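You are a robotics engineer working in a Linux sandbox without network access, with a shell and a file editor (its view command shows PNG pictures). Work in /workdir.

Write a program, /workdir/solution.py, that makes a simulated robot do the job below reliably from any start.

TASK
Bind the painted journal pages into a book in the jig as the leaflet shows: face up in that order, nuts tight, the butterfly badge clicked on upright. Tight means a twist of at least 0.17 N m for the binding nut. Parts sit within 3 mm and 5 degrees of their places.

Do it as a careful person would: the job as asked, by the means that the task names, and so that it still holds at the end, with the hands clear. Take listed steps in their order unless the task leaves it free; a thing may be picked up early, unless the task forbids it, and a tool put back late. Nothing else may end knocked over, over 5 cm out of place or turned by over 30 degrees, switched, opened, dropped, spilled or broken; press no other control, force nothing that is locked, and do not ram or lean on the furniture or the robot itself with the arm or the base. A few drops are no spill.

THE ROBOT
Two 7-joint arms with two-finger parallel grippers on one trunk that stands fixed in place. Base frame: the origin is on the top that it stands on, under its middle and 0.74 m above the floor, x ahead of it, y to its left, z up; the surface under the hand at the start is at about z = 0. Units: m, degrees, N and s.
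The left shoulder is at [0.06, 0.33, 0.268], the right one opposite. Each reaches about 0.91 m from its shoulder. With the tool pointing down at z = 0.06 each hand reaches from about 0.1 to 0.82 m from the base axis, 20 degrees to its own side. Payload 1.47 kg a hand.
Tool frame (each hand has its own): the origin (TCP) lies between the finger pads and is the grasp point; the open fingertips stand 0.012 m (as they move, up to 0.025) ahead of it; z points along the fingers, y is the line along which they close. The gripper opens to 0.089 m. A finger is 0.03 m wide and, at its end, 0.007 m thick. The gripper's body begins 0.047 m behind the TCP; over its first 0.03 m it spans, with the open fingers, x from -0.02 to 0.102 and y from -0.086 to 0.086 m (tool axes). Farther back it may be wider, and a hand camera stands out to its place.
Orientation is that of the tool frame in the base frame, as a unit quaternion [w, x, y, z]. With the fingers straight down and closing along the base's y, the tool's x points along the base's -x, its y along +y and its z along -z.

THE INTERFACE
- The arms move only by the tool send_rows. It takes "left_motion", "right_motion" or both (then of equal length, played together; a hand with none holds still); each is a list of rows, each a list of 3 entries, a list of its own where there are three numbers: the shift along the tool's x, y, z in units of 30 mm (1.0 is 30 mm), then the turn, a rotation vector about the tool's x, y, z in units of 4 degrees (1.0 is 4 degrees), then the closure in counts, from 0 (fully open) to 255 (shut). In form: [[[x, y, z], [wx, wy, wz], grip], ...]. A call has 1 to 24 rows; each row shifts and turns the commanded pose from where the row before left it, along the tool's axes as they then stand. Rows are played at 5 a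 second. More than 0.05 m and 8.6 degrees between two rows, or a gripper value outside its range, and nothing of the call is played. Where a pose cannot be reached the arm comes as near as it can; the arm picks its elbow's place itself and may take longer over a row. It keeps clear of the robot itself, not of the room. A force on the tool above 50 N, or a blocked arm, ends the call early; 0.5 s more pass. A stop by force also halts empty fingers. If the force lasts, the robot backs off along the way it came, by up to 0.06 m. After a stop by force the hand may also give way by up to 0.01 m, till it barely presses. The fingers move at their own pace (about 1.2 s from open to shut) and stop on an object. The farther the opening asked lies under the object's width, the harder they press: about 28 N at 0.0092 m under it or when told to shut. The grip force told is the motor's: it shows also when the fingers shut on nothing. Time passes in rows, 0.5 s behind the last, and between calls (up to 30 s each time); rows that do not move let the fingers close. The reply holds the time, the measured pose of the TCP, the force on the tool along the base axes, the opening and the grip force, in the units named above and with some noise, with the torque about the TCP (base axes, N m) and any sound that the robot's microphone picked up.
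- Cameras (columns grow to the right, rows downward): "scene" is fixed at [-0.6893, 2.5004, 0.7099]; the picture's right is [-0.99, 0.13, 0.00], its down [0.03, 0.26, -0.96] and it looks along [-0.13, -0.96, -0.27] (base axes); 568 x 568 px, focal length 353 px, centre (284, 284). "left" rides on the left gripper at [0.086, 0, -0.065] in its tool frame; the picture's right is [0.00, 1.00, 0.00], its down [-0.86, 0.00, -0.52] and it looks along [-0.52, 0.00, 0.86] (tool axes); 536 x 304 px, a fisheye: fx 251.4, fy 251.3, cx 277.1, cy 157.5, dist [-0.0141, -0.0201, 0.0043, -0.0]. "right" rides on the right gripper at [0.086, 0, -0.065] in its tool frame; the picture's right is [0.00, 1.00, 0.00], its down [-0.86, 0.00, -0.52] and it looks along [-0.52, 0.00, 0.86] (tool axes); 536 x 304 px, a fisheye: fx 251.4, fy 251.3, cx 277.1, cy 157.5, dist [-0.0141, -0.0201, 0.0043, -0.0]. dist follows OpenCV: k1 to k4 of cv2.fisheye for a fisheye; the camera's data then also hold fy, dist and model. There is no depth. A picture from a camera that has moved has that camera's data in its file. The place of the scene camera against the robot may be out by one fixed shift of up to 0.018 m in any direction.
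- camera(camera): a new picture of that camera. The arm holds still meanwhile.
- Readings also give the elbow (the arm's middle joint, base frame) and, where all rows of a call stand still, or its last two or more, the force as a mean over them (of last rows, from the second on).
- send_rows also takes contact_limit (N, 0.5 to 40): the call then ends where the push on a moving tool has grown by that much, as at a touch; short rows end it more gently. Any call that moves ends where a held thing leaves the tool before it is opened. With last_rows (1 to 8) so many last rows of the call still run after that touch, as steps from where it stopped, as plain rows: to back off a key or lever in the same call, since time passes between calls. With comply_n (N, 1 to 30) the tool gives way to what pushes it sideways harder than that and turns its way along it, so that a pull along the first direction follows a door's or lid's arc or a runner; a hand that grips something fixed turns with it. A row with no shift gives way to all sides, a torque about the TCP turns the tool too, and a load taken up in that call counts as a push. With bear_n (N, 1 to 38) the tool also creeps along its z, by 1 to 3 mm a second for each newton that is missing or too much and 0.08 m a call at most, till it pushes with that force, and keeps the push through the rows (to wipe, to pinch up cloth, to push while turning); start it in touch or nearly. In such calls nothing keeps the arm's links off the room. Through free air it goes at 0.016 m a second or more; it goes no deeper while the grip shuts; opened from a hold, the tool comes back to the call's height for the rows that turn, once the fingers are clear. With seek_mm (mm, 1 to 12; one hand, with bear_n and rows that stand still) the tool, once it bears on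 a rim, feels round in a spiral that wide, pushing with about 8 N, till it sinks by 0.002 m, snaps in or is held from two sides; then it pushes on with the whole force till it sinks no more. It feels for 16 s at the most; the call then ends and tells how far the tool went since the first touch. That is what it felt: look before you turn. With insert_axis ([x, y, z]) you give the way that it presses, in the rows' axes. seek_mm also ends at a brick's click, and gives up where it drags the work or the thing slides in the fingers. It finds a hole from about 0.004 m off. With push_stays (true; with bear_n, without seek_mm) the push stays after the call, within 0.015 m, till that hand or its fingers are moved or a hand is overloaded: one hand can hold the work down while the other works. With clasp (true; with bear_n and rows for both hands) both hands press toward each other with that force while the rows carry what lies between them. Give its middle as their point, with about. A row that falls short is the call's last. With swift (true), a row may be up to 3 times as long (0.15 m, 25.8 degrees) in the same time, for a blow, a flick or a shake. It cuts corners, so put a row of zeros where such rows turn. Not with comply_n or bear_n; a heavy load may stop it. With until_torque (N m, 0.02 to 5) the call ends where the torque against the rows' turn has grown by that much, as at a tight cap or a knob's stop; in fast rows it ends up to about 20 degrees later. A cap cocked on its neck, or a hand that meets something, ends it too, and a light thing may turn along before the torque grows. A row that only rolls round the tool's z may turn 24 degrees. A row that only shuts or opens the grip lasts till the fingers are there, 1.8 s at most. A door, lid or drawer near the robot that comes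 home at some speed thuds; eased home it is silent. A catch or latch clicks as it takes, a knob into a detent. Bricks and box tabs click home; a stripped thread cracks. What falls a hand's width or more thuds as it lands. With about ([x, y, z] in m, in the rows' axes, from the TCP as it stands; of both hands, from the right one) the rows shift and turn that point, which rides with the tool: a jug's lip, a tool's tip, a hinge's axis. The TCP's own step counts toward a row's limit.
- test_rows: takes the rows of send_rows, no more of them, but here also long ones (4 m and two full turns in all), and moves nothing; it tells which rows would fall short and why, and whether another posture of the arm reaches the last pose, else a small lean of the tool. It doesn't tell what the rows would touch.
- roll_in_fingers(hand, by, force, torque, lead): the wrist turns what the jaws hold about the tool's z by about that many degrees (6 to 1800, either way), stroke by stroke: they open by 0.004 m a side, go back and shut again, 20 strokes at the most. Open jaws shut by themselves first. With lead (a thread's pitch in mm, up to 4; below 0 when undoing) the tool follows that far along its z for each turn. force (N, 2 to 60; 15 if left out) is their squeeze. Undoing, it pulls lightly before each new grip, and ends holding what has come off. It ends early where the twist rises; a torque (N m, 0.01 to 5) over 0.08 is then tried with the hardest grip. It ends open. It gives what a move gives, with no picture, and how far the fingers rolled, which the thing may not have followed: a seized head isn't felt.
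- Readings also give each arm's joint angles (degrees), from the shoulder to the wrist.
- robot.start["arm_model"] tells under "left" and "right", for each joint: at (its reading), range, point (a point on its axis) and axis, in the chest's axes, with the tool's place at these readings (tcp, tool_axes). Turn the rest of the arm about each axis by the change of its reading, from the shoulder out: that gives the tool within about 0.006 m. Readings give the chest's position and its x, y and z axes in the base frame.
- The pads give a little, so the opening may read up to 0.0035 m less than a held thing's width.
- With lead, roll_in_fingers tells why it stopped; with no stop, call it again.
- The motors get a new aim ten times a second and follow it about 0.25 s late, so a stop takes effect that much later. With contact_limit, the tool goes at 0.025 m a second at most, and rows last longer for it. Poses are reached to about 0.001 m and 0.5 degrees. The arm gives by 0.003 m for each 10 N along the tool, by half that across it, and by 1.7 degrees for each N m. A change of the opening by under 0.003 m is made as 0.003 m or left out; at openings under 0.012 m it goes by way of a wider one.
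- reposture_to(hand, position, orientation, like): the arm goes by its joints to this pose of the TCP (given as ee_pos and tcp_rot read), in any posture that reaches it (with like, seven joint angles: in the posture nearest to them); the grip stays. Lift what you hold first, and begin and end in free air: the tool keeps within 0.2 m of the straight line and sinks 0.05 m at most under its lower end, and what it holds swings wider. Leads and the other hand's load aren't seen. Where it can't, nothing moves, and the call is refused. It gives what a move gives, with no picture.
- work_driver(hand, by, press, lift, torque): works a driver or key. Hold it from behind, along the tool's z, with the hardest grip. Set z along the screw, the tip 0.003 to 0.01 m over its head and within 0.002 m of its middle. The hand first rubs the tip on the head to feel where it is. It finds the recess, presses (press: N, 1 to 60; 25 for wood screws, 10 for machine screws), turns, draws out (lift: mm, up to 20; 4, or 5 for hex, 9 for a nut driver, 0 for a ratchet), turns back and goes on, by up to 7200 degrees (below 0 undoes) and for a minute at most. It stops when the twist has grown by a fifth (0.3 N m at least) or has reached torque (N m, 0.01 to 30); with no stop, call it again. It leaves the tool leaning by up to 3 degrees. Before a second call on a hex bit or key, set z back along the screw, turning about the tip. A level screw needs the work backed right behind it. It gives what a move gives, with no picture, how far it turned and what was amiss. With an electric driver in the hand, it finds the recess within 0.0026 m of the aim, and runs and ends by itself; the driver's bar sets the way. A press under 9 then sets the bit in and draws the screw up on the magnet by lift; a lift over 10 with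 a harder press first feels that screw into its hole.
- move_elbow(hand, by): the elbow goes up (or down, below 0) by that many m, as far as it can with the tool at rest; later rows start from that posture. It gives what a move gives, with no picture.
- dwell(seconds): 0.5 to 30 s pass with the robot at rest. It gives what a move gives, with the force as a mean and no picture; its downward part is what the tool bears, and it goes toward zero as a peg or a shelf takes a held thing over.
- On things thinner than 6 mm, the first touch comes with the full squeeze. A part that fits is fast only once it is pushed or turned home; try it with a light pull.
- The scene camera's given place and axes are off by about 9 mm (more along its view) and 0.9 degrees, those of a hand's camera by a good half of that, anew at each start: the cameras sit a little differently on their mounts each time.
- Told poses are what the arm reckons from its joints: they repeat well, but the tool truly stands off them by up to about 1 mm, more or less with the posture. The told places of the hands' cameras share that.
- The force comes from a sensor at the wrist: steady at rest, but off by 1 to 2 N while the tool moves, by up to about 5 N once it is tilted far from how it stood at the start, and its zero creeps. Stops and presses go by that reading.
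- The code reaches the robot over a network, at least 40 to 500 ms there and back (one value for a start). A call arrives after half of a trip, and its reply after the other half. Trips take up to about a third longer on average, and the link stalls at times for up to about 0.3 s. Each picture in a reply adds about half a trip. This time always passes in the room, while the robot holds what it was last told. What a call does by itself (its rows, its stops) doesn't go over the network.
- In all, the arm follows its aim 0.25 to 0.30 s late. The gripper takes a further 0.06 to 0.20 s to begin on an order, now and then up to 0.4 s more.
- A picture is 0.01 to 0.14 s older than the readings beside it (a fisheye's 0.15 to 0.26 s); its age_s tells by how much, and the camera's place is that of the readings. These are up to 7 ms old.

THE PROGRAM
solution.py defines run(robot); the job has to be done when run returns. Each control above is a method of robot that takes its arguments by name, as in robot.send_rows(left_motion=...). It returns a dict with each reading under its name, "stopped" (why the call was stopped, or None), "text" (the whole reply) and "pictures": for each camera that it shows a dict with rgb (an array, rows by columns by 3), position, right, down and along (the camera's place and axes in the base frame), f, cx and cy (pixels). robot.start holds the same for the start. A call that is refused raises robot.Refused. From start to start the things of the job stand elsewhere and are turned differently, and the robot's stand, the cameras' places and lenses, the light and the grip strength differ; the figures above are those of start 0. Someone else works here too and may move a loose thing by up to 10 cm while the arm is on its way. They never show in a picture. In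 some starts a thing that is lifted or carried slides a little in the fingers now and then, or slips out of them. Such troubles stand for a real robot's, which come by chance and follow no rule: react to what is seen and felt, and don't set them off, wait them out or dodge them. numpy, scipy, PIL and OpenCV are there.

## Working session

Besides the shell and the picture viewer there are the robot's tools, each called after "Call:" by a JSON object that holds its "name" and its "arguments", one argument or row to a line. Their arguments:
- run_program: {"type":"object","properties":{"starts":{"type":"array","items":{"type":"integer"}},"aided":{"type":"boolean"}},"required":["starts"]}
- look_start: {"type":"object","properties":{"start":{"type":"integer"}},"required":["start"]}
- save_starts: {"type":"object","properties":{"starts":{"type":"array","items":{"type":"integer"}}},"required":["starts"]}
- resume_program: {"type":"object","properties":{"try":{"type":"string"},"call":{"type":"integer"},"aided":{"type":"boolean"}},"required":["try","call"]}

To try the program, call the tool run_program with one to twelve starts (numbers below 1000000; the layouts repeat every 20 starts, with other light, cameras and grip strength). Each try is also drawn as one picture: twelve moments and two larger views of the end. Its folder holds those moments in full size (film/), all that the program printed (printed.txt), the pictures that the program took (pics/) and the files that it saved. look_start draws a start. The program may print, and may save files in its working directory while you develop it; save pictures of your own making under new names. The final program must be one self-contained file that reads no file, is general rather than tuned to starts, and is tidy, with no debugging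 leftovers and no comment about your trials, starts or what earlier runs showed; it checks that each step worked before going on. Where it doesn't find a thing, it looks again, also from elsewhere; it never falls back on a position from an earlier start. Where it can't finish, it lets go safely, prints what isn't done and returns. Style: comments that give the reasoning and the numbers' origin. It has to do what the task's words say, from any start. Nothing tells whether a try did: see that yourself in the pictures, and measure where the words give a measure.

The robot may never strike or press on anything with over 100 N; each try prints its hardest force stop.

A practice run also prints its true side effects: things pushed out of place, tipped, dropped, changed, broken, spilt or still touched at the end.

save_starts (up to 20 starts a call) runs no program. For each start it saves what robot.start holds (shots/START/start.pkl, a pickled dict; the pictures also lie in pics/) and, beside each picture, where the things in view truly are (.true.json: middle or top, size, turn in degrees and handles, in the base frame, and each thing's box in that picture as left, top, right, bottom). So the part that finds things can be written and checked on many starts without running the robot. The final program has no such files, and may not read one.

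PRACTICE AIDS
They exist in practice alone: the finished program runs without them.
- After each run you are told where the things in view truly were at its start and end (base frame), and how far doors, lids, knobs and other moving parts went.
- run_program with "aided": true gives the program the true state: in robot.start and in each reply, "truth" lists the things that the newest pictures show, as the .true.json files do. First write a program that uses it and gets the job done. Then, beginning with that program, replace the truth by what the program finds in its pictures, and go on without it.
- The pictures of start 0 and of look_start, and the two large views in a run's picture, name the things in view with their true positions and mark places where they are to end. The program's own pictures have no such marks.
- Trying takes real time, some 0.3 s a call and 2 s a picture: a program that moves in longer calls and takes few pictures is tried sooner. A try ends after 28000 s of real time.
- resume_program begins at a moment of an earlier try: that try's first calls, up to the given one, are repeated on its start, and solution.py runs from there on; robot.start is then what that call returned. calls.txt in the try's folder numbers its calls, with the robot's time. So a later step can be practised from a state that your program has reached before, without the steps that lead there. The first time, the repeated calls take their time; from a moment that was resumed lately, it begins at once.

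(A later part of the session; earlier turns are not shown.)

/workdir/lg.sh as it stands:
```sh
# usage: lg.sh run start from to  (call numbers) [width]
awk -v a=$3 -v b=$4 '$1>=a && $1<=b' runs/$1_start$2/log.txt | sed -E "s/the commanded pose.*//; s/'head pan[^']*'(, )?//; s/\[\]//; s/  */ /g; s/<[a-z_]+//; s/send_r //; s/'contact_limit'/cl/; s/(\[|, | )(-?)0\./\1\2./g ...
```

Call:
{"name": "run_program", "arguments": {
  "starts": [160,162,165,167,169,178,164,166,171,173,176,179],
  "aided": true
}}

```text
start 160: the program ran to its end; ended at 1155 s after 582 calls; force stops 0; side effects: none; picture: runs/033_start160/film.png
truly, at the start (base frame, m): red painted page middle [0.253, -0.405, 0.03], turned -86.0 degrees; yellow butterfly page middle [0.409, 0.265, 0.03], turned -93.0 degrees; teal painted page middle [0.253, 0.265, 0.03], turned -88.0 degrees; white intention page middle [0.409, 0.11, 0.03], turned -95.0 degrees; front cover middle [0.409, -0.405, 0.033], turned -87.0 degrees; spine strip middle [0.266, -0.24, 0.022], turned -90.0 degrees; binding nut middle [0.219, 0.174, 0.015], turned -76.0 degrees; binding nut middle [0.273, 0.188, 0.015], turned -111.0 degrees; butterfly badge middle [0.395, 0.022, 0.015], turned -145.0 degrees; back cover middle [0.286, -0.07, 0.044], turned -90.0 degrees; binding leaflet middle [0.598, -0.07, 0.133], turned -90.0 degrees; binding board middle [0.331, -0.07, 0.018], turned -90.0 degrees
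truly, at the end (base frame, m): front cover middle [0.287, -0.069, 0.045], turned -90.0 degrees; spine strip middle [0.286, -0.016, 0.047], turned -90.0 degrees; binding nut middle [0.25, -0.017, 0.055], turned -94.0 degrees; binding nut middle [0.322, -0.017, 0.055], turned -125.0 degrees; butterfly badge middle [0.302, -0.079, 0.05], turned -90.0 degrees; yellow brush cloth middle [0.311, 0.477, 0.021], its own corners [[0.232, 0.393, 0.004], [0.315, 0.458, 0.001], [0.359, 0.563, 0.001], [0.201, 0.465, 0.001]], 23% lying open; small blue canvas middle [0.591, -0.58, 0.009], turned -86.0 degrees
[148] done: find the jig and the parts
[209] done: lay the red page on the posts
[291] done: lay the yellow page on the posts
[361] done: lay the teal page on the posts
[438] done: lay the white page on the posts
[500] done: lay the front cover on the posts
[584] done: lay the spine strip on the posts
[813] done: tighten the far nut
[1070] done: tighten the near nut
[1149] done: click the badge on

start 162: the program ran to its end; ended at 1373 s after 732 calls; force stops 2, the hardest at 58 N; side effects: none; picture: runs/033_start162/film.png
truly, at the start (base frame, m): red painted page middle [0.253, -0.355, 0.03], turned -86.0 degrees; yellow butterfly page middle [0.409, 0.315, 0.03], turned -93.0 degrees; teal painted page middle [0.253, 0.315, 0.03], turned -88.0 degrees; white intention page middle [0.409, 0.16, 0.03], turned -95.0 degrees; front cover middle [0.409, -0.355, 0.033], turned -87.0 degrees; spine strip middle [0.266, -0.19, 0.022], turned -90.0 degrees; binding nut middle [0.161, 0.113, 0.006], turned 108.0 degrees; binding nut middle [0.277, -0.138, 0.015], turned 68.0 degrees; butterfly badge middle [0.412, -0.127, 0.015], turned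 84.0 degrees; back cover middle [0.286, -0.02, 0.044], turned -90.0 degrees; binding board middle [0.331, -0.02, 0.018], turned -90.0 degrees; binding leaflet middle [0.598, -0.02, 0.133], turned -90.0 degrees
truly, at the end (base frame, m): red painted page middle [0.287, -0.019, 0.033], turned -90.0 degrees; yellow butterfly page middle [0.287, -0.019, 0.036], turned -90.0 degrees; teal painted page middle [0.287, -0.019, 0.038], turned -90.0 degrees; white intention page middle [0.287, -0.019, 0.041], turned -90.0 degrees; front cover middle [0.286, -0.019, 0.045], turned -90.0 degrees; spine strip middle [0.287, 0.033, 0.047], turned -90.0 degrees; binding nut middle [0.251, 0.033, 0.055], turned 91.0 degrees; binding nut middle [0.323, 0.033, 0.055], turned 57.0 degrees; butterfly badge middle [0.301, -0.029, 0.05], turned -89.0 degrees; yellow brush cloth middle [0.311, 0.527, 0.021], its own corners [[0.232, 0.443, 0.004], [0.315, 0.508, 0.001], [0.359, 0.613, 0.001], [0.201, 0.515, 0.001]], 23% lying open; small blue canvas middle [0.591, -0.53, 0.009], turned -86.0 degrees; small green canvas middle [0.591, 0.47, 0.009], turned -176.0 degrees
[143] done: find the jig and the parts
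[202] done: lay the red page on the posts
[254]   the yellow page did not go onto the posts
[281]   the yellow page did not go onto the posts
[300]   the yellow page did not go onto the posts
[312]   the right hand did not get where it was sent: stopped in row 8 (left hand): the force on the tool passed its limit at 58 N (the readings are from after the stop) (hand on the other arm); the commanded pose is now the measured one
[518] done: lay the yellow page on the posts
[589] done: lay the teal page on the posts
[662] done: lay the white page on the posts
[725] done: lay the front cover on the posts
[789] done: lay the spine strip on the posts
[1014] done: tighten the far nut
[1285] done: tighten the near nut
[1367] done: click the badge on

start 165: the program ran to its end; ended at 1192 s after 542 calls; force stops 0; side effects: none; picture: runs/033_start165/film.png
truly, at the start (base frame, m): red painted page middle [0.203, -0.355, 0.03], turned -86.0 degrees; yellow butterfly page middle [0.359, 0.315, 0.03], turned -93.0 degrees; teal painted page middle [0.203, 0.315, 0.03], turned -88.0 degrees; white intention page middle [0.359, 0.16, 0.03], turned -95.0 degrees; front cover middle [0.359, -0.355, 0.033], turned -87.0 degrees; spine strip middle [0.216, -0.19, 0.022], turned -90.0 degrees; binding nut middle [0.14, 0.131, 0.015], turned 73.0 degrees; binding nut middle [0.235, 0.074, 0.015], turned 38.0 degrees; butterfly badge middle [0.384, -0.07, 0.015], turned -57.0 degrees; small blue canvas middle [0.541, -0.53, 0.009], turned -86.0 degrees; binding leaflet middle [0.548, -0.02, 0.133], turned -90.0 degrees; back cover middle [0.236, -0.02, 0.044], turned -90.0 degrees; binding board middle [0.281, -0.02, 0.018], turned -90.0 degrees
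truly, at the end (base frame, m): red painted page middle [0.236, -0.019, 0.033], turned -90.0 degrees; yellow butterfly page middle [0.236, -0.019, 0.036], turned -90.0 degrees; teal painted page middle [0.236, -0.019, 0.038], turned -90.0 degrees; white intention page middle [0.236, -0.02, 0.041], turned -90.0 degrees; front cover middle [0.236, -0.019, 0.045], turned -90.0 degrees; spine strip middle [0.237, 0.033, 0.047], turned -90.0 degrees; binding nut middle [0.2, 0.033, 0.055], turned 61.0 degrees; binding nut middle [0.272, 0.033, 0.055], turned 28.0 degrees; butterfly badge middle [0.251, -0.029, 0.05], turned -91.0 degrees; yellow brush cloth middle [0.261, 0.527, 0.021], its own corners [[0.182, 0.443, 0.004], [0.266, 0.508, 0.001], [0.309, 0.613, 0.001], [0.151, 0.515, 0.001]], 23% lying open; small blue canvas middle [0.541, -0.53, 0.009], turned -86.0 degrees; small green canvas middle [0.541, 0.47, 0.009], turned -176.0 degrees
[154] done: find the jig and the parts
[217] done: lay the red page on the posts
[284] done: lay the yellow page on the posts
[352] done: lay the teal page on the posts
[388]   the right hand did not get where it was sent: stopped in row 3 (right hand): the held thing left the tool; the commanded pose is now the measured one
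[487] done: lay the white page on the posts
[565] done: lay the front cover on the posts
[634] done: lay the spine strip on the posts
[868] done: tighten the far nut
[1110] done: tighten the near nut
[1185] done: click the badge on

start 167: the program ran to its end; ended at 1165 s after 742 calls; force stops 0; side effects: none; picture: runs/033_start167/film.png
truly, at the start (base frame, m): red painted page middle [0.203, -0.455, 0.03], turned -86.0 degrees; yellow butterfly page middle [0.359, 0.215, 0.03], turned -93.0 degrees; teal painted page middle [0.203, 0.215, 0.03], turned -88.0 degrees; white intention page middle [0.359, 0.06, 0.03], turned -95.0 degrees; front cover middle [0.359, -0.455, 0.033], turned -87.0 degrees; spine strip middle [0.216, -0.29, 0.022], turned -90.0 degrees; binding nut middle [0.23, 0.121, 0.015], turned -14.0 degrees; binding nut middle [0.231, 0.08, 0.015], turned 90.0 degrees; butterfly badge middle [0.378, -0.094, 0.015], turned -46.0 degrees; binding leaflet middle [0.548, -0.12, 0.133], turned -90.0 degrees; small blue canvas middle [0.541, -0.63, 0.009], turned -86.0 degrees; binding board middle [0.281, -0.12, 0.018], turned -90.0 degrees; back cover middle [0.236, -0.12, 0.044], turned -90.0 degrees
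truly, at the end (base frame, m): red painted page middle [0.237, -0.12, 0.033], turned -90.0 degrees; yellow butterfly page middle [0.237, -0.12, 0.036], turned -90.0 degrees; teal painted page middle [0.237, -0.12, 0.038], turned -90.0 degrees; white intention page middle [0.237, -0.12, 0.041], turned -90.0 degrees; front cover middle [0.237, -0.12, 0.045], turned -90.0 degrees; spine strip middle [0.237, -0.022, 0.012], turned -90.0 degrees; binding nut middle [0.23, 0.121, 0.015], turned -14.0 degrees; binding nut middle [0.231, 0.08, 0.015], turned 90.0 degrees; butterfly badge middle [0.378, -0.094, 0.015], turned -46.0 degrees; yellow brush cloth middle [0.261, 0.427, 0.021], its own corners [[0.182, 0.343, 0.004], [0.266, 0.408, 0.001], [0.309, 0.513, 0.001], [0.151, 0.415, 0.001]], 23% lying open; small blue canvas middle [0.541, -0.63, 0.009], turned -86.0 degrees; small green canvas middle [0.541, 0.37, 0.009], turned -176.0 degrees
[145] done: find the jig and the parts
[211] done: lay the red page on the posts
[244]   the right hand did not get where it was sent: stopped in row 3 (right hand): the held thing left the tool; the commanded pose is now the measured one
[303]   the jaws did not shut on the yellow page alone
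[395] done: lay the yellow page on the posts
[474] done: lay the teal page on the posts
[538] done: lay the white page on the posts
[602] done: lay the front cover on the posts
[666]   the spine strip does not sit at its place in the book
[684]   the spine strip does not lie flat
[705]   the spine strip does not lie flat
[813]   the spine strip no longer shows where it was
[832]   the spine strip does not lie flat
[1018]   the spine strip does not sit at its place in the book
[1147]   neither hand can take the spine strip where it lies
[1165]   neither hand can take the spine strip where it lies
[1165] NOT done: lay the spine strip on the posts; tighten the far nut; tighten the near nut; click the badge on

start 169: the program ran to its end; ended at 1210 s after 656 calls; force stops 0; side effects: none; picture: runs/033_start169/film.png
truly, at the start (base frame, m): red painted page middle [0.203, -0.405, 0.03], turned -86.0 degrees; yellow butterfly page middle [0.359, 0.265, 0.03], turned -93.0 degrees; teal painted page middle [0.203, 0.265, 0.03], turned -88.0 degrees; white intention page middle [0.359, 0.11, 0.03], turned -95.0 degrees; front cover middle [0.359, -0.405, 0.033], turned -87.0 degrees; spine strip middle [0.216, -0.24, 0.022], turned -90.0 degrees; binding nut middle [0.036, 0.146, 0.006], turned 134.0 degrees; binding nut middle [0.234, 0.078, 0.015], turned 41.0 degrees; butterfly badge middle [0.336, -0.197, 0.015], turned -119.0 degrees; binding leaflet middle [0.548, -0.07, 0.133], turned -90.0 degrees; back cover middle [0.236, -0.07, 0.044], turned -90.0 degrees; binding board middle [0.281, -0.07, 0.018], turned -90.0 degrees; small blue canvas middle [0.541, -0.58, 0.009], turned -86.0 degrees
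truly, at the end (base frame, m): red painted page middle [0.236, -0.07, 0.033], turned -90.0 degrees; yellow butterfly page middle [0.237, -0.07, 0.036], turned -90.0 degrees; teal painted page middle [0.237, -0.07, 0.038], turned -90.0 degrees; white intention page middle [0.237, -0.07, 0.041], turned -90.0 degrees; front cover middle [0.237, -0.07, 0.045], turned -90.0 degrees; spine strip middle [0.236, -0.017, 0.047], turned -90.0 degrees; binding nut middle [0.201, -0.017, 0.055], turned 118.0 degrees; binding nut middle [0.273, -0.017, 0.055], turned 30.0 degrees; butterfly badge middle [0.252, -0.08, 0.05], turned -89.0 degrees; yellow brush cloth middle [0.261, 0.477, 0.021], its own corners [[0.182, 0.393, 0.004], [0.266, 0.458, 0.001], [0.309, 0.563, 0.001], [0.151, 0.465, 0.001]], 23% lying open; small blue canvas middle [0.541, -0.58, 0.009], turned -86.0 degrees; small green canvas middle [0.541, 0.42, 0.009], turned -176.0 degrees
[134] done: find the jig and the parts
[187] done: lay the red page on the posts
[239] done: lay the yellow page on the posts
[298] done: lay the teal page on the posts
[358] done: lay the white page on the posts
[422] done: lay the front cover on the posts
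[574] done: lay the spine strip on the posts
[802] done: tighten the far nut
[1140] done: tighten the near nut
[1204] done: click the badge on

start 178: the program ran to its end; ended at 1357 s after 624 calls; force stops 0; side effects: none; picture: runs/033_start178/film.png
truly, at the start (base frame, m): red painted page middle [0.203, -0.405, 0.03], turned -86.0 degrees; yellow butterfly page middle [0.359, 0.265, 0.03], turned -93.0 degrees; teal painted page middle [0.203, 0.265, 0.03], turned -88.0 degrees; white intention page middle [0.359, 0.11, 0.03], turned -95.0 degrees; front cover middle [0.359, -0.405, 0.033], turned -87.0 degrees; spine strip middle [0.216, -0.24, 0.022], turned -90.0 degrees; binding nut middle [0.118, -0.01, 0.011], turned -101.0 degrees; binding nut middle [0.176, -0.167, 0.015], turned 167.0 degrees; butterfly badge middle [0.407, -0.212, 0.015], turned -9.0 degrees; binding leaflet middle [0.548, -0.07, 0.133], turned -90.0 degrees; back cover middle [0.236, -0.07, 0.044], turned -90.0 degrees; binding board middle [0.281, -0.07, 0.018], turned -90.0 degrees; small blue canvas middle [0.541, -0.58, 0.009], turned -86.0 degrees
truly, at the end (base frame, m): red painted page middle [0.236, -0.069, 0.033], turned -90.0 degrees; yellow butterfly page middle [0.237, -0.069, 0.036], turned -90.0 degrees; teal painted page middle [0.236, -0.069, 0.038], turned -90.0 degrees; white intention page middle [0.236, -0.069, 0.041], turned -90.0 degrees; front cover middle [0.237, -0.069, 0.045], turned -90.0 degrees; spine strip middle [0.236, -0.017, 0.047], turned -90.0 degrees; binding nut middle [0.201, -0.017, 0.055], turned -124.0 degrees; butterfly badge middle [0.252, -0.079, 0.05], turned -89.0 degrees; yellow brush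 cloth middle [0.261, 0.477, 0.021], its own corners [[0.182, 0.393, 0.004], [0.266, 0.458, 0.001], [0.309, 0.563, 0.001], [0.151, 0.465, 0.001]], 23% lying open; small blue canvas middle [0.541, -0.58, 0.009], turned -86.0 degrees; small green canvas middle [0.541, 0.42, 0.009], turned -176.0 degrees
[163] done: find the jig and the parts
[229] done: lay the red page on the posts
[300] done: lay the yellow page on the posts
[375] done: lay the teal page on the posts
[465] done: lay the white page on the posts
[536] done: lay the front cover on the posts
[726] done: lay the spine strip on the posts
[964] done: tighten the far nut
[1250] done: tighten the near nut
[1350] done: click the badge on

start 164: the program ran to its end; ended at 1098 s after 552 calls; force stops 0; side effects: none; picture: runs/033_start164/film.png
truly, at the start (base frame, m): red painted page middle [0.253, -0.355, 0.03], turned -86.0 degrees; yellow butterfly page middle [0.409, 0.315, 0.03], turned -93.0 degrees; teal painted page middle [0.253, 0.315, 0.03], turned -88.0 degrees; white intention page middle [0.409, 0.16, 0.03], turned -95.0 degrees; front cover middle [0.409, -0.355, 0.033], turned -87.0 degrees; spine strip middle [0.266, -0.19, 0.022], turned -90.0 degrees; binding nut middle [0.269, 0.133, 0.015], turned -150.0 degrees; binding nut middle [0.17, 0.291, 0.011], turned 131.0 degrees; butterfly badge middle [0.396, -0.051, 0.015], turned 42.0 degrees; back cover middle [0.286, -0.02, 0.044], turned -90.0 degrees; binding board middle [0.331, -0.02, 0.018], turned -90.0 degrees; binding leaflet middle [0.598, -0.02, 0.133], turned -90.0 degrees
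truly, at the end (base frame, m): front cover middle [0.287, -0.019, 0.045], turned -90.0 degrees; spine strip middle [0.287, 0.034, 0.047], turned -90.0 degrees; binding nut middle [0.323, 0.033, 0.055], turned -166.0 degrees; binding nut middle [0.251, 0.033, 0.055], turned 116.0 degrees; butterfly badge middle [0.302, -0.029, 0.05], turned -89.0 degrees; yellow brush cloth middle [0.311, 0.527, 0.021], its own corners [[0.232, 0.443, 0.004], [0.315, 0.508, 0.001], [0.359, 0.613, 0.001], [0.201, 0.515, 0.001]], 23% lying open; small blue canvas middle [0.591, -0.53, 0.009], turned -86.0 degrees; small green canvas middle [0.591, 0.47, 0.009], turned -176.0 degrees
[143] done: find the jig and the parts
[199] done: lay the red page on the posts
[267] done: lay the yellow page on the posts
[329] done: lay the teal page on the posts
[392] done: lay the white page on the posts
[450] done: lay the front cover on the posts
[517] done: lay the spine strip on the posts
[742] done: tighten the far nut
[1017] done: tighten the near nut
[1092] done: click the badge on

start 166: the program ran to its end; ended at 1089 s after 581 calls; force stops 0; side effects: none; picture: runs/033_start166/film.png
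truly, at the start (base frame, m): red painted page middle [0.253, -0.455, 0.03], turned -86.0 degrees; yellow butterfly page middle [0.409, 0.215, 0.03], turned -93.0 degrees; teal painted page middle [0.253, 0.215, 0.03], turned -88.0 degrees; white intention page middle [0.409, 0.06, 0.03], turned -95.0 degrees; front cover middle [0.409, -0.455, 0.033], turned -87.0 degrees; spine strip middle [0.266, -0.29, 0.022], turned -90.0 degrees; binding nut middle [0.134, -0.08, 0.006], turned -128.0 degrees; binding nut middle [0.166, 0.216, 0.01], turned 20.0 degrees; butterfly badge middle [0.409, -0.218, 0.015], turned -51.0 degrees; binding leaflet middle [0.602, -0.104, 0.133], turned -90.0 degrees; back cover middle [0.286, -0.12, 0.044], turned -90.0 degrees; binding board middle [0.331, -0.12, 0.018], turned -90.0 degrees
truly, at the end (base frame, m): red painted page middle [0.285, -0.119, 0.033], turned -91.0 degrees; yellow butterfly page middle [0.286, -0.12, 0.036], turned -91.0 degrees; teal painted page middle [0.286, -0.119, 0.038], turned -91.0 degrees; white intention page middle [0.286, -0.119, 0.041], turned -91.0 degrees; front cover middle [0.285, -0.119, 0.045], turned -91.0 degrees; spine strip middle [0.287, -0.067, 0.047], turned -91.0 degrees; binding nut middle [0.322, -0.067, 0.055], turned -130.0 degrees; binding nut middle [0.25, -0.067, 0.055], turned -2.0 degrees; butterfly badge middle [0.3, -0.13, 0.05], turned -89.0 degrees; yellow brush cloth middle [0.311, 0.427, 0.021], its own corners [[0.232, 0.343, 0.004], [0.316, 0.408, 0.001], [0.359, 0.513, 0.001], [0.201, 0.415, 0.001]], 23% lying open; small blue canvas middle [0.591, -0.63, 0.009], turned -86.0 degrees
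[137] done: find the jig and the parts
[191] done: lay the red page on the posts
[245] done: lay the yellow page on the posts
[300] done: lay the teal page on the posts
[355] done: lay the white page on the posts
[412] done: lay the front cover on the posts
[479] done: lay the spine strip on the posts
[494]   the nut no longer shows where it was
[750] done: tighten the far nut
[1021] done: tighten the near nut
[1083] done: click the badge on

start 171: the program ran to its end; ended at 1049 s after 577 calls; force stops 0; side effects: none; picture: runs/033_start171/film.png
truly, at the start (base frame, m): red painted page middle [0.253, -0.405, 0.03], turned -86.0 degrees; yellow butterfly page middle [0.409, 0.265, 0.03], turned -93.0 degrees; teal painted page middle [0.253, 0.265, 0.03], turned -88.0 degrees; white intention page middle [0.409, 0.11, 0.03], turned -95.0 degrees; front cover middle [0.409, -0.405, 0.033], turned -87.0 degrees; spine strip middle [0.266, -0.24, 0.022], turned -90.0 degrees; binding nut middle [0.193, -0.038, 0.015], turned 96.0 degrees; binding nut middle [0.192, -0.127, 0.015], turned 96.0 degrees; butterfly badge middle [0.421, -0.054, 0.015], turned -57.0 degrees; binding leaflet middle [0.6, -0.078, 0.133], turned -89.0 degrees; back cover middle [0.286, -0.07, 0.044], turned -90.0 degrees; binding board middle [0.331, -0.07, 0.018], turned -90.0 degrees; small blue canvas middle [0.591, -0.58, 0.009], turned -86.0 degrees
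truly, at the end (base frame, m): red painted page middle [0.286, -0.069, 0.033], turned -90.0 degrees; yellow butterfly page middle [0.287, -0.069, 0.036], turned -90.0 degrees; teal painted page middle [0.286, -0.069, 0.038], turned -90.0 degrees; front cover middle [0.286, -0.069, 0.045], turned -90.0 degrees; spine strip middle [0.286, -0.016, 0.047], turned -90.0 degrees; binding nut middle [0.322, -0.017, 0.055], turned 80.0 degrees; binding nut middle [0.25, -0.017, 0.055], turned 78.0 degrees; butterfly badge middle [0.301, -0.079, 0.05], turned -90.0 degrees; yellow brush cloth middle [0.311, 0.477, 0.021], its own corners [[0.232, 0.393, 0.004], [0.315, 0.458, 0.001], [0.359, 0.563, 0.001], [0.201, 0.465, 0.001]], 23% lying open; small blue canvas middle [0.591, -0.58, 0.009], turned -86.0 degrees
[133] done: find the jig and the parts
[182] done: lay the red page on the posts
[213]   the right hand did not get where it was sent: stopped in row 2 (right hand): the held thing left the tool; the commanded pose is now the measured one
[287] done: lay the yellow page on the posts
[346] done: lay the teal page on the posts
[398] done: lay the white page on the posts
[451] done: lay the front cover on the posts
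[513] done: lay the spine strip on the posts
[737] done: tighten the far nut
[958] done: tighten the near nut
[970]   the badge no longer shows where it was
[1043] done: click the badge on

start 173: the program ran to its end; ended at 1200 s after 546 calls; force stops 0; side effects: none; picture: runs/033_start173/film.png
truly, at the start (base frame, m): red painted page middle [0.253, -0.405, 0.03], turned -86.0 degrees; yellow butterfly page middle [0.409, 0.265, 0.03], turned -93.0 degrees; teal painted page middle [0.253, 0.265, 0.03], turned -88.0 degrees; white intention page middle [0.409, 0.11, 0.03], turned -95.0 degrees; front cover middle [0.409, -0.405, 0.033], turned -87.0 degrees; spine strip middle [0.266, -0.24, 0.022], turned -90.0 degrees; binding nut middle [0.212, 0.149, 0.015], turned -73.0 degrees; binding nut middle [0.282, 0.156, 0.015], turned -111.0 degrees; butterfly badge middle [0.44, -0.017, 0.015], turned 101.0 degrees; back cover middle [0.286, -0.07, 0.044], turned -90.0 degrees; binding board middle [0.331, -0.07, 0.018], turned -90.0 degrees; binding leaflet middle [0.598, -0.07, 0.133], turned -90.0 degrees
truly, at the end (base frame, m): front cover middle [0.287, -0.07, 0.045], turned -90.0 degrees; spine strip middle [0.286, -0.017, 0.047], turned -90.0 degrees; binding nut middle [0.323, -0.017, 0.055], turned -86.0 degrees; binding nut middle [0.251, -0.017, 0.055], turned -129.0 degrees; butterfly badge middle [0.302, -0.08, 0.05], turned -91.0 degrees; yellow brush cloth middle [0.311, 0.477, 0.021], its own corners [[0.232, 0.393, 0.004], [0.315, 0.458, 0.001], [0.359, 0.563, 0.001], [0.201, 0.465, 0.001]], 23% lying open; small blue canvas middle [0.591, -0.58, 0.009], turned -86.0 degrees
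[159] done: find the jig and the parts
[248] done: lay the red page on the posts
[327] done: lay the yellow page on the posts
[401] done: lay the teal page on the posts
[468] done: lay the white page on the posts
[537] done: lay the front cover on the posts
[614] done: lay the spine strip on the posts
[849] done: tighten the far nut
[1098] done: tighten the near nut
[1192] done: click the badge on

start 176: the program ran to its end; ended at 1107 s after 773 calls; force stops 0; side effects: none; picture: runs/033_start176/film.png
truly, at the start (base frame, m): red painted page middle [0.253, -0.355, 0.03], turned -86.0 degrees; yellow butterfly page middle [0.409, 0.315, 0.03], turned -93.0 degrees; teal painted page middle [0.253, 0.315, 0.03], turned -88.0 degrees; white intention page middle [0.409, 0.16, 0.03], turned -95.0 degrees; front cover middle [0.409, -0.355, 0.033], turned -87.0 degrees; spine strip middle [0.266, -0.19, 0.022], turned -90.0 degrees; binding nut middle [0.183, -0.043, 0.015], turned 58.0 degrees; binding nut middle [0.165, 0.352, 0.01], turned -69.0 degrees; butterfly badge middle [0.43, -0.015, 0.015], turned 98.0 degrees; binding leaflet middle [0.598, -0.02, 0.133], turned -90.0 degrees; back cover middle [0.286, -0.02, 0.044], turned -90.0 degrees; binding board middle [0.331, -0.02, 0.018], turned -90.0 degrees
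truly, at the end (base frame, m): red painted page middle [0.286, -0.02, 0.033], turned -90.0 degrees; yellow butterfly page middle [0.286, -0.02, 0.036], turned -90.0 degrees; teal painted page middle [0.286, -0.02, 0.038], turned -90.0 degrees; white intention page middle [0.286, -0.02, 0.041], turned -90.0 degrees; front cover middle [0.287, -0.02, 0.045], turned -90.0 degrees; binding nut middle [0.183, -0.043, 0.015], turned 58.0 degrees; binding nut middle [0.165, 0.352, 0.01], turned -69.0 degrees; butterfly badge middle [0.43, -0.015, 0.015], turned 98.0 degrees; yellow brush cloth middle [0.311, 0.527, 0.021], its own corners [[0.232, 0.443, 0.004], [0.315, 0.508, 0.001], [0.359, 0.613, 0.001], [0.201, 0.515, 0.001]], 23% lying open; small blue canvas middle [0.591, -0.53, 0.009], turned -86.0 degrees; small green canvas middle [0.591, 0.47, 0.009], turned -176.0 degrees
[130] done: find the jig and the parts
[185] done: lay the red page on the posts
[238] done: lay the yellow page on the posts
[292] done: lay the teal page on the posts
[358] done: lay the white page on the posts
[411] done: lay the front cover on the posts
[439]   the right hand did not get where it was sent: stopped in row 6 (right hand): the held thing left the tool; the commanded pose is now the measured one
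[507]   no spine strip is to be seen
[595]   no spine strip is to be seen
[714]   no spine strip is to be seen
[812]   neither hand can take the spine strip where it lies
[910]   no spine strip is to be seen
[1007]   no spine strip is to be seen
[1100]   no spine strip is to be seen
[1100] NOT done: lay the spine strip on the posts; tighten the far nut; tighten the near nut; click the badge on

start 179: the program ran to its end; ended at 1069 s after 586 calls; force stops 0; side effects: none; picture: runs/033_start179/film.png
truly, at the start (base frame, m): red painted page middle [0.253, -0.355, 0.03], turned -86.0 degrees; yellow butterfly page middle [0.409, 0.315, 0.03], turned -93.0 degrees; teal painted page middle [0.253, 0.315, 0.03], turned -88.0 degrees; white intention page middle [0.409, 0.16, 0.03], turned -95.0 degrees; front cover middle [0.409, -0.355, 0.033], turned -87.0 degrees; spine strip middle [0.266, -0.19, 0.022], turned -90.0 degrees; binding nut middle [0.107, 0.02, 0.006], turned -160.0 degrees; binding nut middle [0.167, 0.354, 0.011], turned -143.0 degrees; butterfly badge middle [0.462, 0.031, 0.015], turned -9.0 degrees; back cover middle [0.286, -0.02, 0.044], turned -90.0 degrees; binding board middle [0.331, -0.02, 0.018], turned -90.0 degrees; binding leaflet middle [0.598, -0.02, 0.133], turned -90.0 degrees
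truly, at the end (base frame, m): front cover middle [0.286, -0.019, 0.045], turned -90.0 degrees; spine strip middle [0.286, 0.033, 0.047], turned -90.0 degrees; binding nut middle [0.322, 0.033, 0.055], turned -176.0 degrees; binding nut middle [0.25, 0.033, 0.055], turned -156.0 degrees; butterfly badge middle [0.301, -0.029, 0.05], turned -91.0 degrees; yellow brush cloth middle [0.311, 0.527, 0.021], its own corners [[0.232, 0.443, 0.004], [0.315, 0.508, 0.001], [0.359, 0.613, 0.001], [0.201, 0.515, 0.001]], 23% lying open; small blue canvas middle [0.591, -0.53, 0.009], turned -86.0 degrees; small green canvas middle [0.591, 0.47, 0.009], turned -176.0 degrees
[130] done: find the jig and the parts
[188] done: lay the red page on the posts
[244] done: lay the yellow page on the posts
[306] done: lay the teal page on the posts
[357] done: lay the white page on the posts
[410] done: lay the front cover on the posts
[475] done: lay the spine strip on the posts
[742] done: tighten the far nut
[998] done: tighten the near nut
[1064] done: click the badge on
```

```bash
cd /workdir && grep -n "PRINT" runs/033_start167/log.txt | cut -c1-120 | tail -12; n=$(grep "front cover on" runs/033_start167/log.txt | awk '{print $1}' | head -1); sh lg.sh 033 167 $n $((n+75)) 190
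```

```text
281: 292  474.7 PRINT done: lay the teal page on the posts
329: 339  538.4 PRINT done: lay the white page on the posts
375: 384  602.4 PRINT done: lay the front cover on the posts
421: 427  666.3 PRINT   the spine strip does not sit at its place in the book
435: 442  684.7 PRINT   the spine strip does not lie flat
450: 458  705.5 PRINT   the spine strip does not lie flat
494: 523  813.0 PRINT   the spine strip no longer shows where it was
508: 538  832.0 PRINT   the spine strip does not lie flat
600: 647 1018.5 PRINT   the spine strip does not sit at its place in the book
653: 727 1147.6 PRINT   neither hand can take the spine strip where it lies
665: 742 1165.2 PRINT   neither hand can take the spine strip where it lies
666: 742 1165.2 PRINT NOT done: lay the spine strip on the posts; tighten the far nut; tighten the near nut; click the b
 384 602.4 bind_sheet camera left #57
 384 602.4 fit bind_sheet [ .2356 -.1191 .0449] y-0.1 tilt0.1 sh0.87 | TRUE white [.236 -.12 .041] y-90.0 t0 z[.039 .042]
 384 602.4 PRINT done: lay the front cover on the posts
 385 604.1 look_at l [.2356 -.0108 .1991] w .0888 F [-.2 -.6 .2] 
 386 607.2 look_at repost l [.2795 .5755 .3002] w .0888 F [.2 -.5 .4] [-47 -30 -1 133 -1 77 -47] 
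 388 608.3 look_at l [.28 .5751 .3001] w .0888 F [.3 -.5 .3] 
 389 609.7 look_at r [.2536 -.2269 .1998] w .0119 F [-1.3 .5 -.5] 
 390 612.2 look_at repost r [.2694 -.3204 .2007] w .0119 F [-.4 .5 -.3] [27 -42 -29 152 -7 83 -141] 
 392 613.9 look_at r [.2683 -.3203 .0936] w .0119 F [-.7 .4 -.3] 
 393 616.0 look_at r [.2683 -.3203 .0935] w .0888 F [-.7 .2 -.2] 
 395 617.2 look_at camera right #58
 395 617.2 fit examine [ .2169 -.2895 .024 ] y0.0 tilt0.0 sh0.85 | TRUE spine [.216 -.29 .022] y-90.0 t0 z[.019 .024]
 396 620.0 carry r [.2686 -.3198 .2007] w .0888 F [-.5 .5 -.3] 
 397 622.3 carry repost r [.2796 -.5753 .2997] w .0888 F [-.4 .4 -.5] [-44 -29 -3 132 -1 77 -136] 
 399 623.4 carry r [.2802 -.5749 .3003] w .0888 F [-.4 .4 -.1] 
 400 626.9 carry repost l [.1865 -.0706 .4616] w .0888 F [.2 -.6 .2] [70 -25 2 110 0 73 74] 
 401 629.2 carry repost l [.2369 -.2898 .1992] w .0888 F [-.1 -.6 .6] [73 37 2 70 -2 73 75] 
 403 631.5 carry l [.2367 -.2894 .0816] w .0888 F [.3 -.4 .4] 
 405 632.7 check_still_there camera left #59
 406 635.2 carry l [.2368 -.2901 .0603] w .0356 F [.0 -.4 .3] 
 407 636.9 carry l {cl: 5} [.2364 -.2899 .0457] w .0356 F [.1 -.7 .5] 
 408 639.0 carry l [.2367 -.2896 .0458] w .0201 F [-.3 -1.2 1.9] 
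 409 640.5 carry l [.2367 -.2899 .1001] w .0201 F [.3 -.4 .1] 
 410 643.2 carry l [.256 -.0672 .1] w .0201 F [.1 -.4 .3] 
 411 644.3 put_strip l [.2559 -.0979 .0899] w .0201 F [.2 -.4 .2] 
 413 645.5 see_held_part camera left #60
 413 645.5 fit see_held_part [ .2346 -.0972 .0683] y-0.2 tilt0.6 sh0.85 | TRUE spine [.236 -.097 .066] y-90.0 t0 z[.063 .069]
 413 645.5 fit see_held_part [ .2349 -.0972 .0686] y-0.2 tilt0.6 sh0.87 | TRUE spine [.236 -.097 .066] y-90.0 t0 z[.063 .069]
 413 645.5 fit see_held_part [ .2345 -.0972 .0682] y-0.2 tilt0.4 sh0.82 | TRUE spine [.236 -.097 .066] y-90.0 t0 z[.063 .069]
 413 645.5 fit see_held_part [ .2345 -.0972 .0682] y-0.2 tilt0.6 sh0.86 | TRUE spine [.236 -.097 .066] y-90.0 t0 z[.063 .069]
 413 645.5 fit see_held_part [ .2326 -.0974 .0701] y0.2 tilt1.1 sh0.29 | TRUE spine [.236 -.097 .066] y-90.0 t0 z[.063 .069]
 413 645.5 fit see_held_part [ .2343 -.0972 .068 ] y-0.2 tilt0.4 sh0.83 | TRUE spine [.236 -.097 .066] y-90.0 t0 z[.063 .069]
 413 645.5 fit see_held_part [ .2369 -.0971 .0699] y-0.0 tilt0.5 sh0.53 | TRUE spine [.236 -.097 .066] y-90.0 t0 z[.063 .069]
 413 645.5 fit see_held_part [ .235 -.0972 .0686] y-0.2 tilt0.7 sh0.87 | TRUE spine [.236 -.097 .066] y-90.0 t0 z[.063 .069]
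 413 645.5 fit see_held_part [ .2406 -.0972 .0678] y-0.1 tilt0.4 sh0.29 | TRUE spine [.236 -.097 .066] y-90.0 t0 z[.063 .069]
 413 645.5 fit put_strip [ .236 -.1198 .06 ] y-0.1 tilt0.0 sh1.00 | TRUE front [.236 -.12 .045] y-90.0 t0 z[.042 .049]
 414 647.2 put_strip l [.2574 -.0669 .0898] w .0201 F [-.1 -.4 .1] 
 415 648.1 put_strip l [.2573 -.0671 .0909] w .0201 F [.2 -.4 .0] 
 416 651.5 put_strip l {cl: 5} [.2574 -.0683 .0755] w .0201 F [-.2 -.2 .8] ["stopped in row 13 (left hand): the force on the tool changed by as much as was asked; 
 417 652.9 let_go l [.2573 -.0682 .0754] w .032 F [.0 -.6 .3] 
 418 654.2 let_go l [.2569 -.067 .1156] w .032 F [.2 -.3 .0] 
 419 655.3 seen_in_book l [.2574 -.0673 .199] w .032 F [.4 -.6 .1] 
 420 658.5 seen_in_book repost l [.2795 .5746 .2999] w .032 F [.1 -.3 .3] [-46 -29 -2 132 -1 77 42] 
 422 659.6 seen_in_book l [.28 .5746 .2999] w .032 F [.3 -.5 .2] 
 423 663.1 seen_in_book repost r [.2951 -.0676 .2002] w .0888 F [-.4 .3 .0] [39 -8 1 130 13 75 -145] 
 425 665.1 seen_in_book r [.295 -.0674 .1293] w .0888 F [-.4 .1 .3] 
 427 666.3 seen_in_book camera right #61
 427 666.3 fit seen_in_book [ .2397 -.0685 .05 ] y-0.0 tilt0.0 sh0.68 | TRUE spine [.237 -.068 .051] y-90.0 t0 z[.049 .054]
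 427 666.3 PRINT the spine strip does not sit at its place in the book
 428 667.9 seen_in_book r [.2944 -.0668 .2003] w .0888 F [-.1 .3 -.3] 
 429 668.8 seen_in_book repost r [.2945 -.0667 .2001] w .0888 F [-.2 .1 -.2] [39 -9 1 130 13 75 -145] 
 431 670.1 seen_in_book r [.2947 -.0676 .1292] w .0888 F [-.9 .0 .0] 
 433 671.3 seen_in_book camera right #62
 433 671.3 fit seen_in_book [ .2374 -.0683 .05 ] y0.0 tilt0.0 sh0.71 | TRUE spine [.237 -.068 .051] y-90.0 t0 z[.049 .054]
 434 672.8 press r [.2951 -.0669 .2009] w .0888 F [-.5 .0 .2] 
 435 674.1 press repost r [.2373 -.0687 .2002] w .0888 F [-.4 .2 .0] [56 -29 0 149 0 60 -124] 
 437 675.6 press r [.2379 -.0682 .1147] w .0888 F [-.5 .2 .2] 
 438 677.0 press r [.2374 -.0685 .0869] w .0089 F [-.6 .6 .4] 
 439 678.0 press r [.2375 -.0684 .087] w .0 F [-.6 .6 .2] 
 440 680.7 press r {'bear_n': 7} [.2378 -.068 .0776] w .0 F [-.6 -.3 5.2] 
 441 683.4 press r {'bear_n': 7} [.2379 -.0678 .0776] w .0 F [-.7 -.2 5.0] 
 442 684.7 press r [.2378 -.0682 .1149] w .0 F [-.5 .6 .1] 
 442 684.7 PRINT the spine strip does not lie flat
 443 686.0 seen_in_book r [.2371 -.069 .2006] w .0 F [-.5 .7 .5] 
 444 687.3 seen_in_book repost r [.2869 -.0962 .2005] w .0 F [-.6 .6 .0] [35 -20 -1 141 19 69 -125] 
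 446 688.6 seen_in_book r [.2873 -.0964 .1296] w .0 F [-.5 .2 .0] 
 447 690.7 seen_in_book r [.2873 -.0965 .1296] w .0888 F [-.6 .4 -.1] 
 449 691.9 seen_in_book camera right #63
 449 691.9 fit seen_in_book [ .2365 -.0685 .05 ] y0.0 tilt0.0 sh0.69 | TRUE spine [.237 -.068 .051] y-90.0 t0 z[.049 .054]
 450 693.4 press r [.2867 -.0964 .2007] w .0888 F [-.7 .4 -.1] 
 451 694.7 press repost r [.2363 -.0685 .2] w .0888 F [-.4 .6 .1] [56 -29 0 149 0 60 -124] 
 453 696.4 press r [.2367 -.0685 .1147] w .0888 F [-.7 .6 -.2] 
 454 697.8 press r [.2369 -.0682 .0867] w .0096 F [-.6 .9 .1] 
 455 698.7 press r [.2369 -.0683 .0866] w .0 F [-.6 .8 .1] 
 456 701.4 press r {'bear_n': 7} [.2365 -.0684 .0777] w .0 F [-2.2 -1.5 6.3] 
 457 704.1 press r {'bear_n': 7} [.2365 -.0681 .0777] w .0 F [-2.3 -1.6 6.2] 
 458 705.5 press r [.236 -.0689 .1149] w .0 F [-.6 .5 .0] 
 458 705.5 PRINT the spine strip does not lie flat
 459 706.7 seen_in_book r [.2361 -.0688 .1993] w .0 F [-.8 .8 -.2] 
```

```bash
cd /workdir && cat src/b_arm.py
```

```text
# ---------------------------------------------------------------------------------------------
# Moving an arm
# ---------------------------------------------------------------------------------------------
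# In a swing by the joints the robot picks the way, and the tool may sink 5 cm under its lower end.
# So swings go only between high stations, and the hand comes down from there in a straight line.
SWING_HEIGHT = 0.20


def station(pose):
    return pose.raised_to(max(pose.p[2], SWING_HEIGHT))


class Arm:
    """One arm: plans postures that keep clear of things, and plays poses as rows."""

    def __init__(self, robot, hand, readings, solids):
        self.robot, self.hand, self.readings, self.solids = robot, hand, readings, solids
        self.chain = Chain(robot.start, hand)
        self.column = [upright(self.chain.shoulder, (0, 0), 0, 0.3, radius=0.052),
                       upright(self.chain.shoulder, (0, 0), 0, 0.015, radius=0.065)]
        self.other = None
        self.posture = None   # at the last station
        self.lens = Lens()
        self.aim = self.measured().opened(FULL_OPENING)   # rows are steps from the commanded pose

    def read(self, name):
        return self.readings[f"{self.hand}_{name}"]

    def joints(self):
        return np.array(self.read("joint angles"), float)

    def measured(self):
        w, x, y, z = self.read("tcp_rot")
        return Pose(np.array(self.read("ee_pos")), Rotation.from_quat([x, y, z, w]).as_matrix(),
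                    self.read("grip_width"))

    def call(self, control, **arguments):
        reply = getattr(self.robot, control)(**arguments)
        self.readings.update(reply)
        self.readings["clicked"] |= "snap" in str(reply.get("heard"))
        return reply

    def resync(self):
        self.aim = self.measured().opened(self.aim.opening)

    def rows(self, poses):
        rows, last = [], self.aim
        for pose in poses:
            closure = int(round(255 * (1 - np.clip(pose.opening / FULL_OPENING, 0, 1))))
            rows.append([(last.R.T @ (pose.p - last.p) / 0.03).tolist(),
                         (np.degrees(rotation_vector(last.R.T @ pose.R)) / 4).tolist(), closure])
            last = pose
        return {f"{self.hand}_motion": rows}

    def play(self, poses, **options):
        """One row for each pose. Returns whether the tool got to the last one."""
        for first in range(0, len(poses), 24):
            part = poses[first:first + 24]
            reply = self.call("send_rows", **self.rows(part), **options)
            self.aim = part[-1]
            if not self.arrived(reply):
                return False
        return True

    def arrived(self, reply):
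        if reply["stopped"] or np.linalg.norm(self.measured().p - self.aim.p) > 0.004:
            self.resync()
            return False
        return True

    def line(self, goals, step):
        poses, last = [], self.aim
        for goal in goals:
            poses += last.toward(goal, last.steps_to(goal, step, 8))
            last = goal
        return poses

    def move(self, *goals, step=0.03):
        """Go through the goals on straight lines, by rows of the given length."""
        if not self.play(self.line(goals, step)):
            raise Trouble(f"the {self.hand} hand did not get where it was sent: {self.readings['stopped']}")

    def feel(self, goal, step=0.003):
        """Go toward goal but stop at a touch; returns whether it got there.

        The limit is over twice the 2 N that the sensor is off by in motion.
        """
        return self.play(self.line([goal], step), contact_limit=5)

    def settle(self, goal):
        """Go to goal as nearly as the joints allow: they move in steps of about a millimetre."""
        self.move(goal, step=0.01)
        for _ in range(3):
            miss = goal.p - self.measured().p
            if np.linalg.norm(miss[:2]) < 0.0004:
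                break
            self.play([self.aim.shifted(0.7 * miss)])

    def bear(self, force, rows=3, **options):
        """Creep along the fingers, for so many rows or the time of a search, till they push with that force."""
        self.play([self.aim] * rows, bear_n=force, **options)
        self.resync()

    def rise(self, by):
        """Go straight up. Under a push the arm gives way, so where it ends is read and not foretold."""
        self.play(self.line([self.aim.shifted(by * Z)], 0.015))
        self.resync()

    def set_opening(self, opening):
        if opening != self.aim.opening or abs(self.read("grip_width") - opening) > 0.003:
            self.play([self.aim.opened(opening)])

    def holds(self, least, most):
        return least < self.read("grip_width") < most

    def picture(self):
        self.call("dwell", seconds=0.5)   # a picture is up to 0.26 s old: be at rest by then
        return View(self.call("camera", camera=self.hand)["pictures"][self.hand], self)

    # Planning
    def room_to_spare(self, q):
        """Least gap between the arm in each posture and the robot itself or the things around."""
        points, radii = self.chain.balls(q)
        other = self.other.chain.balls(self.other.joints()[None])[0]

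        def gap(points, radii, others, other_radii):
            return (np.linalg.norm(points[:, :, None] - others[:, None], axis=-1) - radii[:, None] - other_radii).min((1, 2))

        ends = points[:, FROM_WRIST], radii[FROM_WRIST]
        return np.minimum.reduce([
            gap(points, radii, other, radii), gap(*ends, points[:, BULGE], radii[BULGE]),
            clearance(points, radii, MAST + self.other.column), clearance(*ends, self.column),
            clearance(points[:, LINKS], radii[LINKS], self.solids())]) - 0.012   # the robot keeps about that much

    def postures(self, paths, awkward):
        """For paths of equally many poses: (quality, index of the path, posture at its station).

        Rows move the joints about as little as they can, so following a path that way from a
        posture shows what it comes near. Quality is 1 with 20 degrees and 30 mm to spare all the
        way, and 0 at a limit; the best come first.
        """
        if not paths:
            return []
        paths = [[station(path[0]), *path] for path in paths]
        q = np.vstack([np.vstack([self.joints(), self.chain.seeds(path[0], awkward)]) for path in paths])
        index = np.repeat(np.arange(len(paths)), len(q) // len(paths))

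        def reach(q, poses, rounds):
            return self.chain.solve(q, np.array([pose.p for pose in poses])[index],
                                    np.array([pose.R for pose in poses])[index], rounds)

        def rate(q, error):
            spare = np.minimum(self.chain.margin(q) / 20, self.room_to_spare(q) / 0.03)
            return np.where(error < 0.002, np.minimum(spare, 1), -1)

        first, error = reach(q, [path[0] for path in paths], 30)
        first[:, ::2] = wrap(first[:, ::2])
        quality, q = rate(first, error), first
        for k in range(1, len(paths[0])):
            count = max(path[k - 1].steps_to(path[k], 0.05, 15) for path in paths)
            for poses in zip(*[path[k - 1].toward(path[k], count) for path in paths]):
                alive = quality > 0
                if not alive.any():
                    return []
                index, first = index[alive], first[alive]
                q, error = reach(q[alive], poses, 4)
                quality = np.minimum(quality[alive], rate(q, error))
        # A wrist that is bent backward is a last resort: it is hard to get into and out of.
        effort = np.abs(first - self.joints()).sum(1) / 3000 + np.abs(first[:, 2]) / 1000 + (first[:, 5] < 0)
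        order = [i for i in np.argsort(effort - quality) if quality[i] > 0]
        return [(quality[i] - effort[i], index[i], first[i]) for i in order]

    def swing_is_clear(self, q_from, q_to):
        """Whether the arm keeps off the things around while its joints turn evenly between two postures."""
        q = q_from + np.linspace(0, 1, 25)[:, None] * (q_to - q_from)
        points, radii = self.chain.balls(q)
        gap = clearance(points, radii, self.solids())
        return gap.min() > min(0.06, gap[0] - 0.02, gap[-1] - 0.02)

    def swing(self, pose, q):
        """Returns False if the robot finds no way; then nothing has moved."""
        x, y, z, w = Rotation.from_matrix(pose.R).as_quat()
        try:
            reply = self.call("reposture_to", hand=self.hand, position=pose.p.tolist(),
                              orientation=[w, x, y, z], like=q.tolist())
        except self.robot.Refused:
            return False
        self.aim = pose.opened(self.aim.opening)
        if not self.arrived(reply):
            raise Trouble(f"the {self.hand} arm was stopped in a swing: {reply['stopped']}")
        return True

    def can_follow(self, poses):
        return "fall short" not in self.robot.test_rows(**self.rows(poses))["text"]

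    def lift_to(self, z, step=0.05):
        """Rise to height z: straight, or aslant where the arm is too folded, too stretched or under the other one."""
        if self.aim.p[2] > z - 0.005 or self.play(self.line([self.aim.raised_to(z)], step)) or self.readings["stopped"]:
            return
        away = heading(self.aim.p - 0.27 * self.aim.R[:, 2] - self.chain.shoulder)   # of the wrist from the shoulder
        for slant, way in product((0.4, 1, 2), (0, 180, 90, -90, 135, -135)):
            goal = self.aim.shifted((z - self.aim.p[2]) * (Z + slant * turn(Z, away + way) @ X))
            if hand_clearance([goal], self.solids())[0] > 0.01 and self.can_follow([goal]):
                self.feel(goal, step=0.02)
                return

    def swing_to(self, pose, q, height):
        """Rise, then swing to a station in posture q: directly if that is clear, else by way of high postures.

        Among those are some out to the arm's own side, where even a straightened wrist stays off the wall.
        """
        self.lift_to(height)
        now = self.joints()
        if self.aim.p[2] < SWING_HEIGHT - 0.03:
            return False
        if self.swing_is_clear(now, q) and self.swing(pose, q):
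            return True
        wrists = [0, 85, (now[6] + q[6]) / 2], now[4:], q[4:]
        stops = np.array([q, now] + [[way, -25, 0, 110, *wrist] for wrist in wrists for way in (q[0], now[0], -50)])
        poses = [pose] + [Pose(tcp, tool) for tcp, tool in zip(*self.chain.forward(stops[1:])[:2])]
        costs = np.array([[i < k and self.swing_is_clear(a, b) and 200 + np.abs(a - b).sum() for k, b in enumerate(stops)]
                          for i, a in enumerate(stops)], float)   # 0: no way between the two
        costs[0, 1], here = 0, 1
        for _ in range(8):
            onward = shortest_path(costs, directed=False, indices=0, return_predecessors=True)[1][here]
            if onward < 0:
                break
            if self.swing(poses[onward], stops[onward]):
                here = onward
            else:
                costs[here, onward] = costs[onward, here] = 0
        return here == 0

    def travel(self, path, q):
        """Go to the start of a path by way of its station, if the robot agrees that it can follow the path."""
        if not any(self.swing_to(station(path[0]), q, height) for height in (SWING_HEIGHT, 0.35)) or not self.can_follow(path):
            return False
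        self.posture = q
        return self.play(self.line([path[0].opened(self.aim.opening)], 0.04))

    def begin(self, paths, costs=None, awkward=False):
        """Go to the start of the best path that the arm can follow to its end; returns its index.

        Costs are on the scale of the quality. None comes back if no path will do.
        """
        costs = np.zeros(len(paths)) if costs is None else np.asarray(costs)
        tried = []
        for _, index, q in sorted(self.postures(paths, awkward), key=lambda c: costs[c[1]] - c[0]):
            # What the robot has turned down, it will turn down again with little changed.
            if len(tried) < 10 and all(np.abs(q - old).max() > 15 for old in tried):
                tried.append(q)
                if self.travel(paths[index], q):
                    return index
        return None

    def park(self):
        """Wait high up on the arm's own side, out of the other one's way."""
        place = at_height(self.chain.shoulder, 0.3) + [0.22, np.sign(self.chain.shoulder[1]) * 0.245, 0]
        if np.linalg.norm(self.measured().p - place) > 0.02:
            if self.begin([[Pose(place, turn(Z, yaw) @ DOWN)] for yaw in range(0, 360, 45)]) is None:
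                raise Trouble(f"the {self.hand} arm finds no way to its parking place")

    def look_at(self, target, height, sideways=0.0):
        """A picture from straight above target, or from as near to that as the arm gets; else None.

        The camera is tilted 31 degrees toward the fingers; leaning the hand back by 20 brings what
        lies under the camera from the picture's edge to near its middle.
        """
        paths, costs = [], []
        for yaw, (aside, tilt) in product(range(0, 360, 30), ((0, 20), (0.5, 0), (1.0, -15))):
            R = turn(Z, yaw) @ turn(Y, tilt) @ DOWN
            camera = target + turn(Z, yaw) @ [-aside * height, sideways, height]
            paths.append([Pose(camera - R @ CAMERA_ON_TOOL, R, FULL_OPENING)])
            costs.append(aside)
        gaps = hand_clearance([path[0] for path in paths], self.solids())
        free = np.flatnonzero(gaps > 0.015)
        if self.begin([paths[i] for i in free], np.array(costs)[free]) is None:
            return None
        self.set_opening(FULL_OPENING)
        return self.picture()
```

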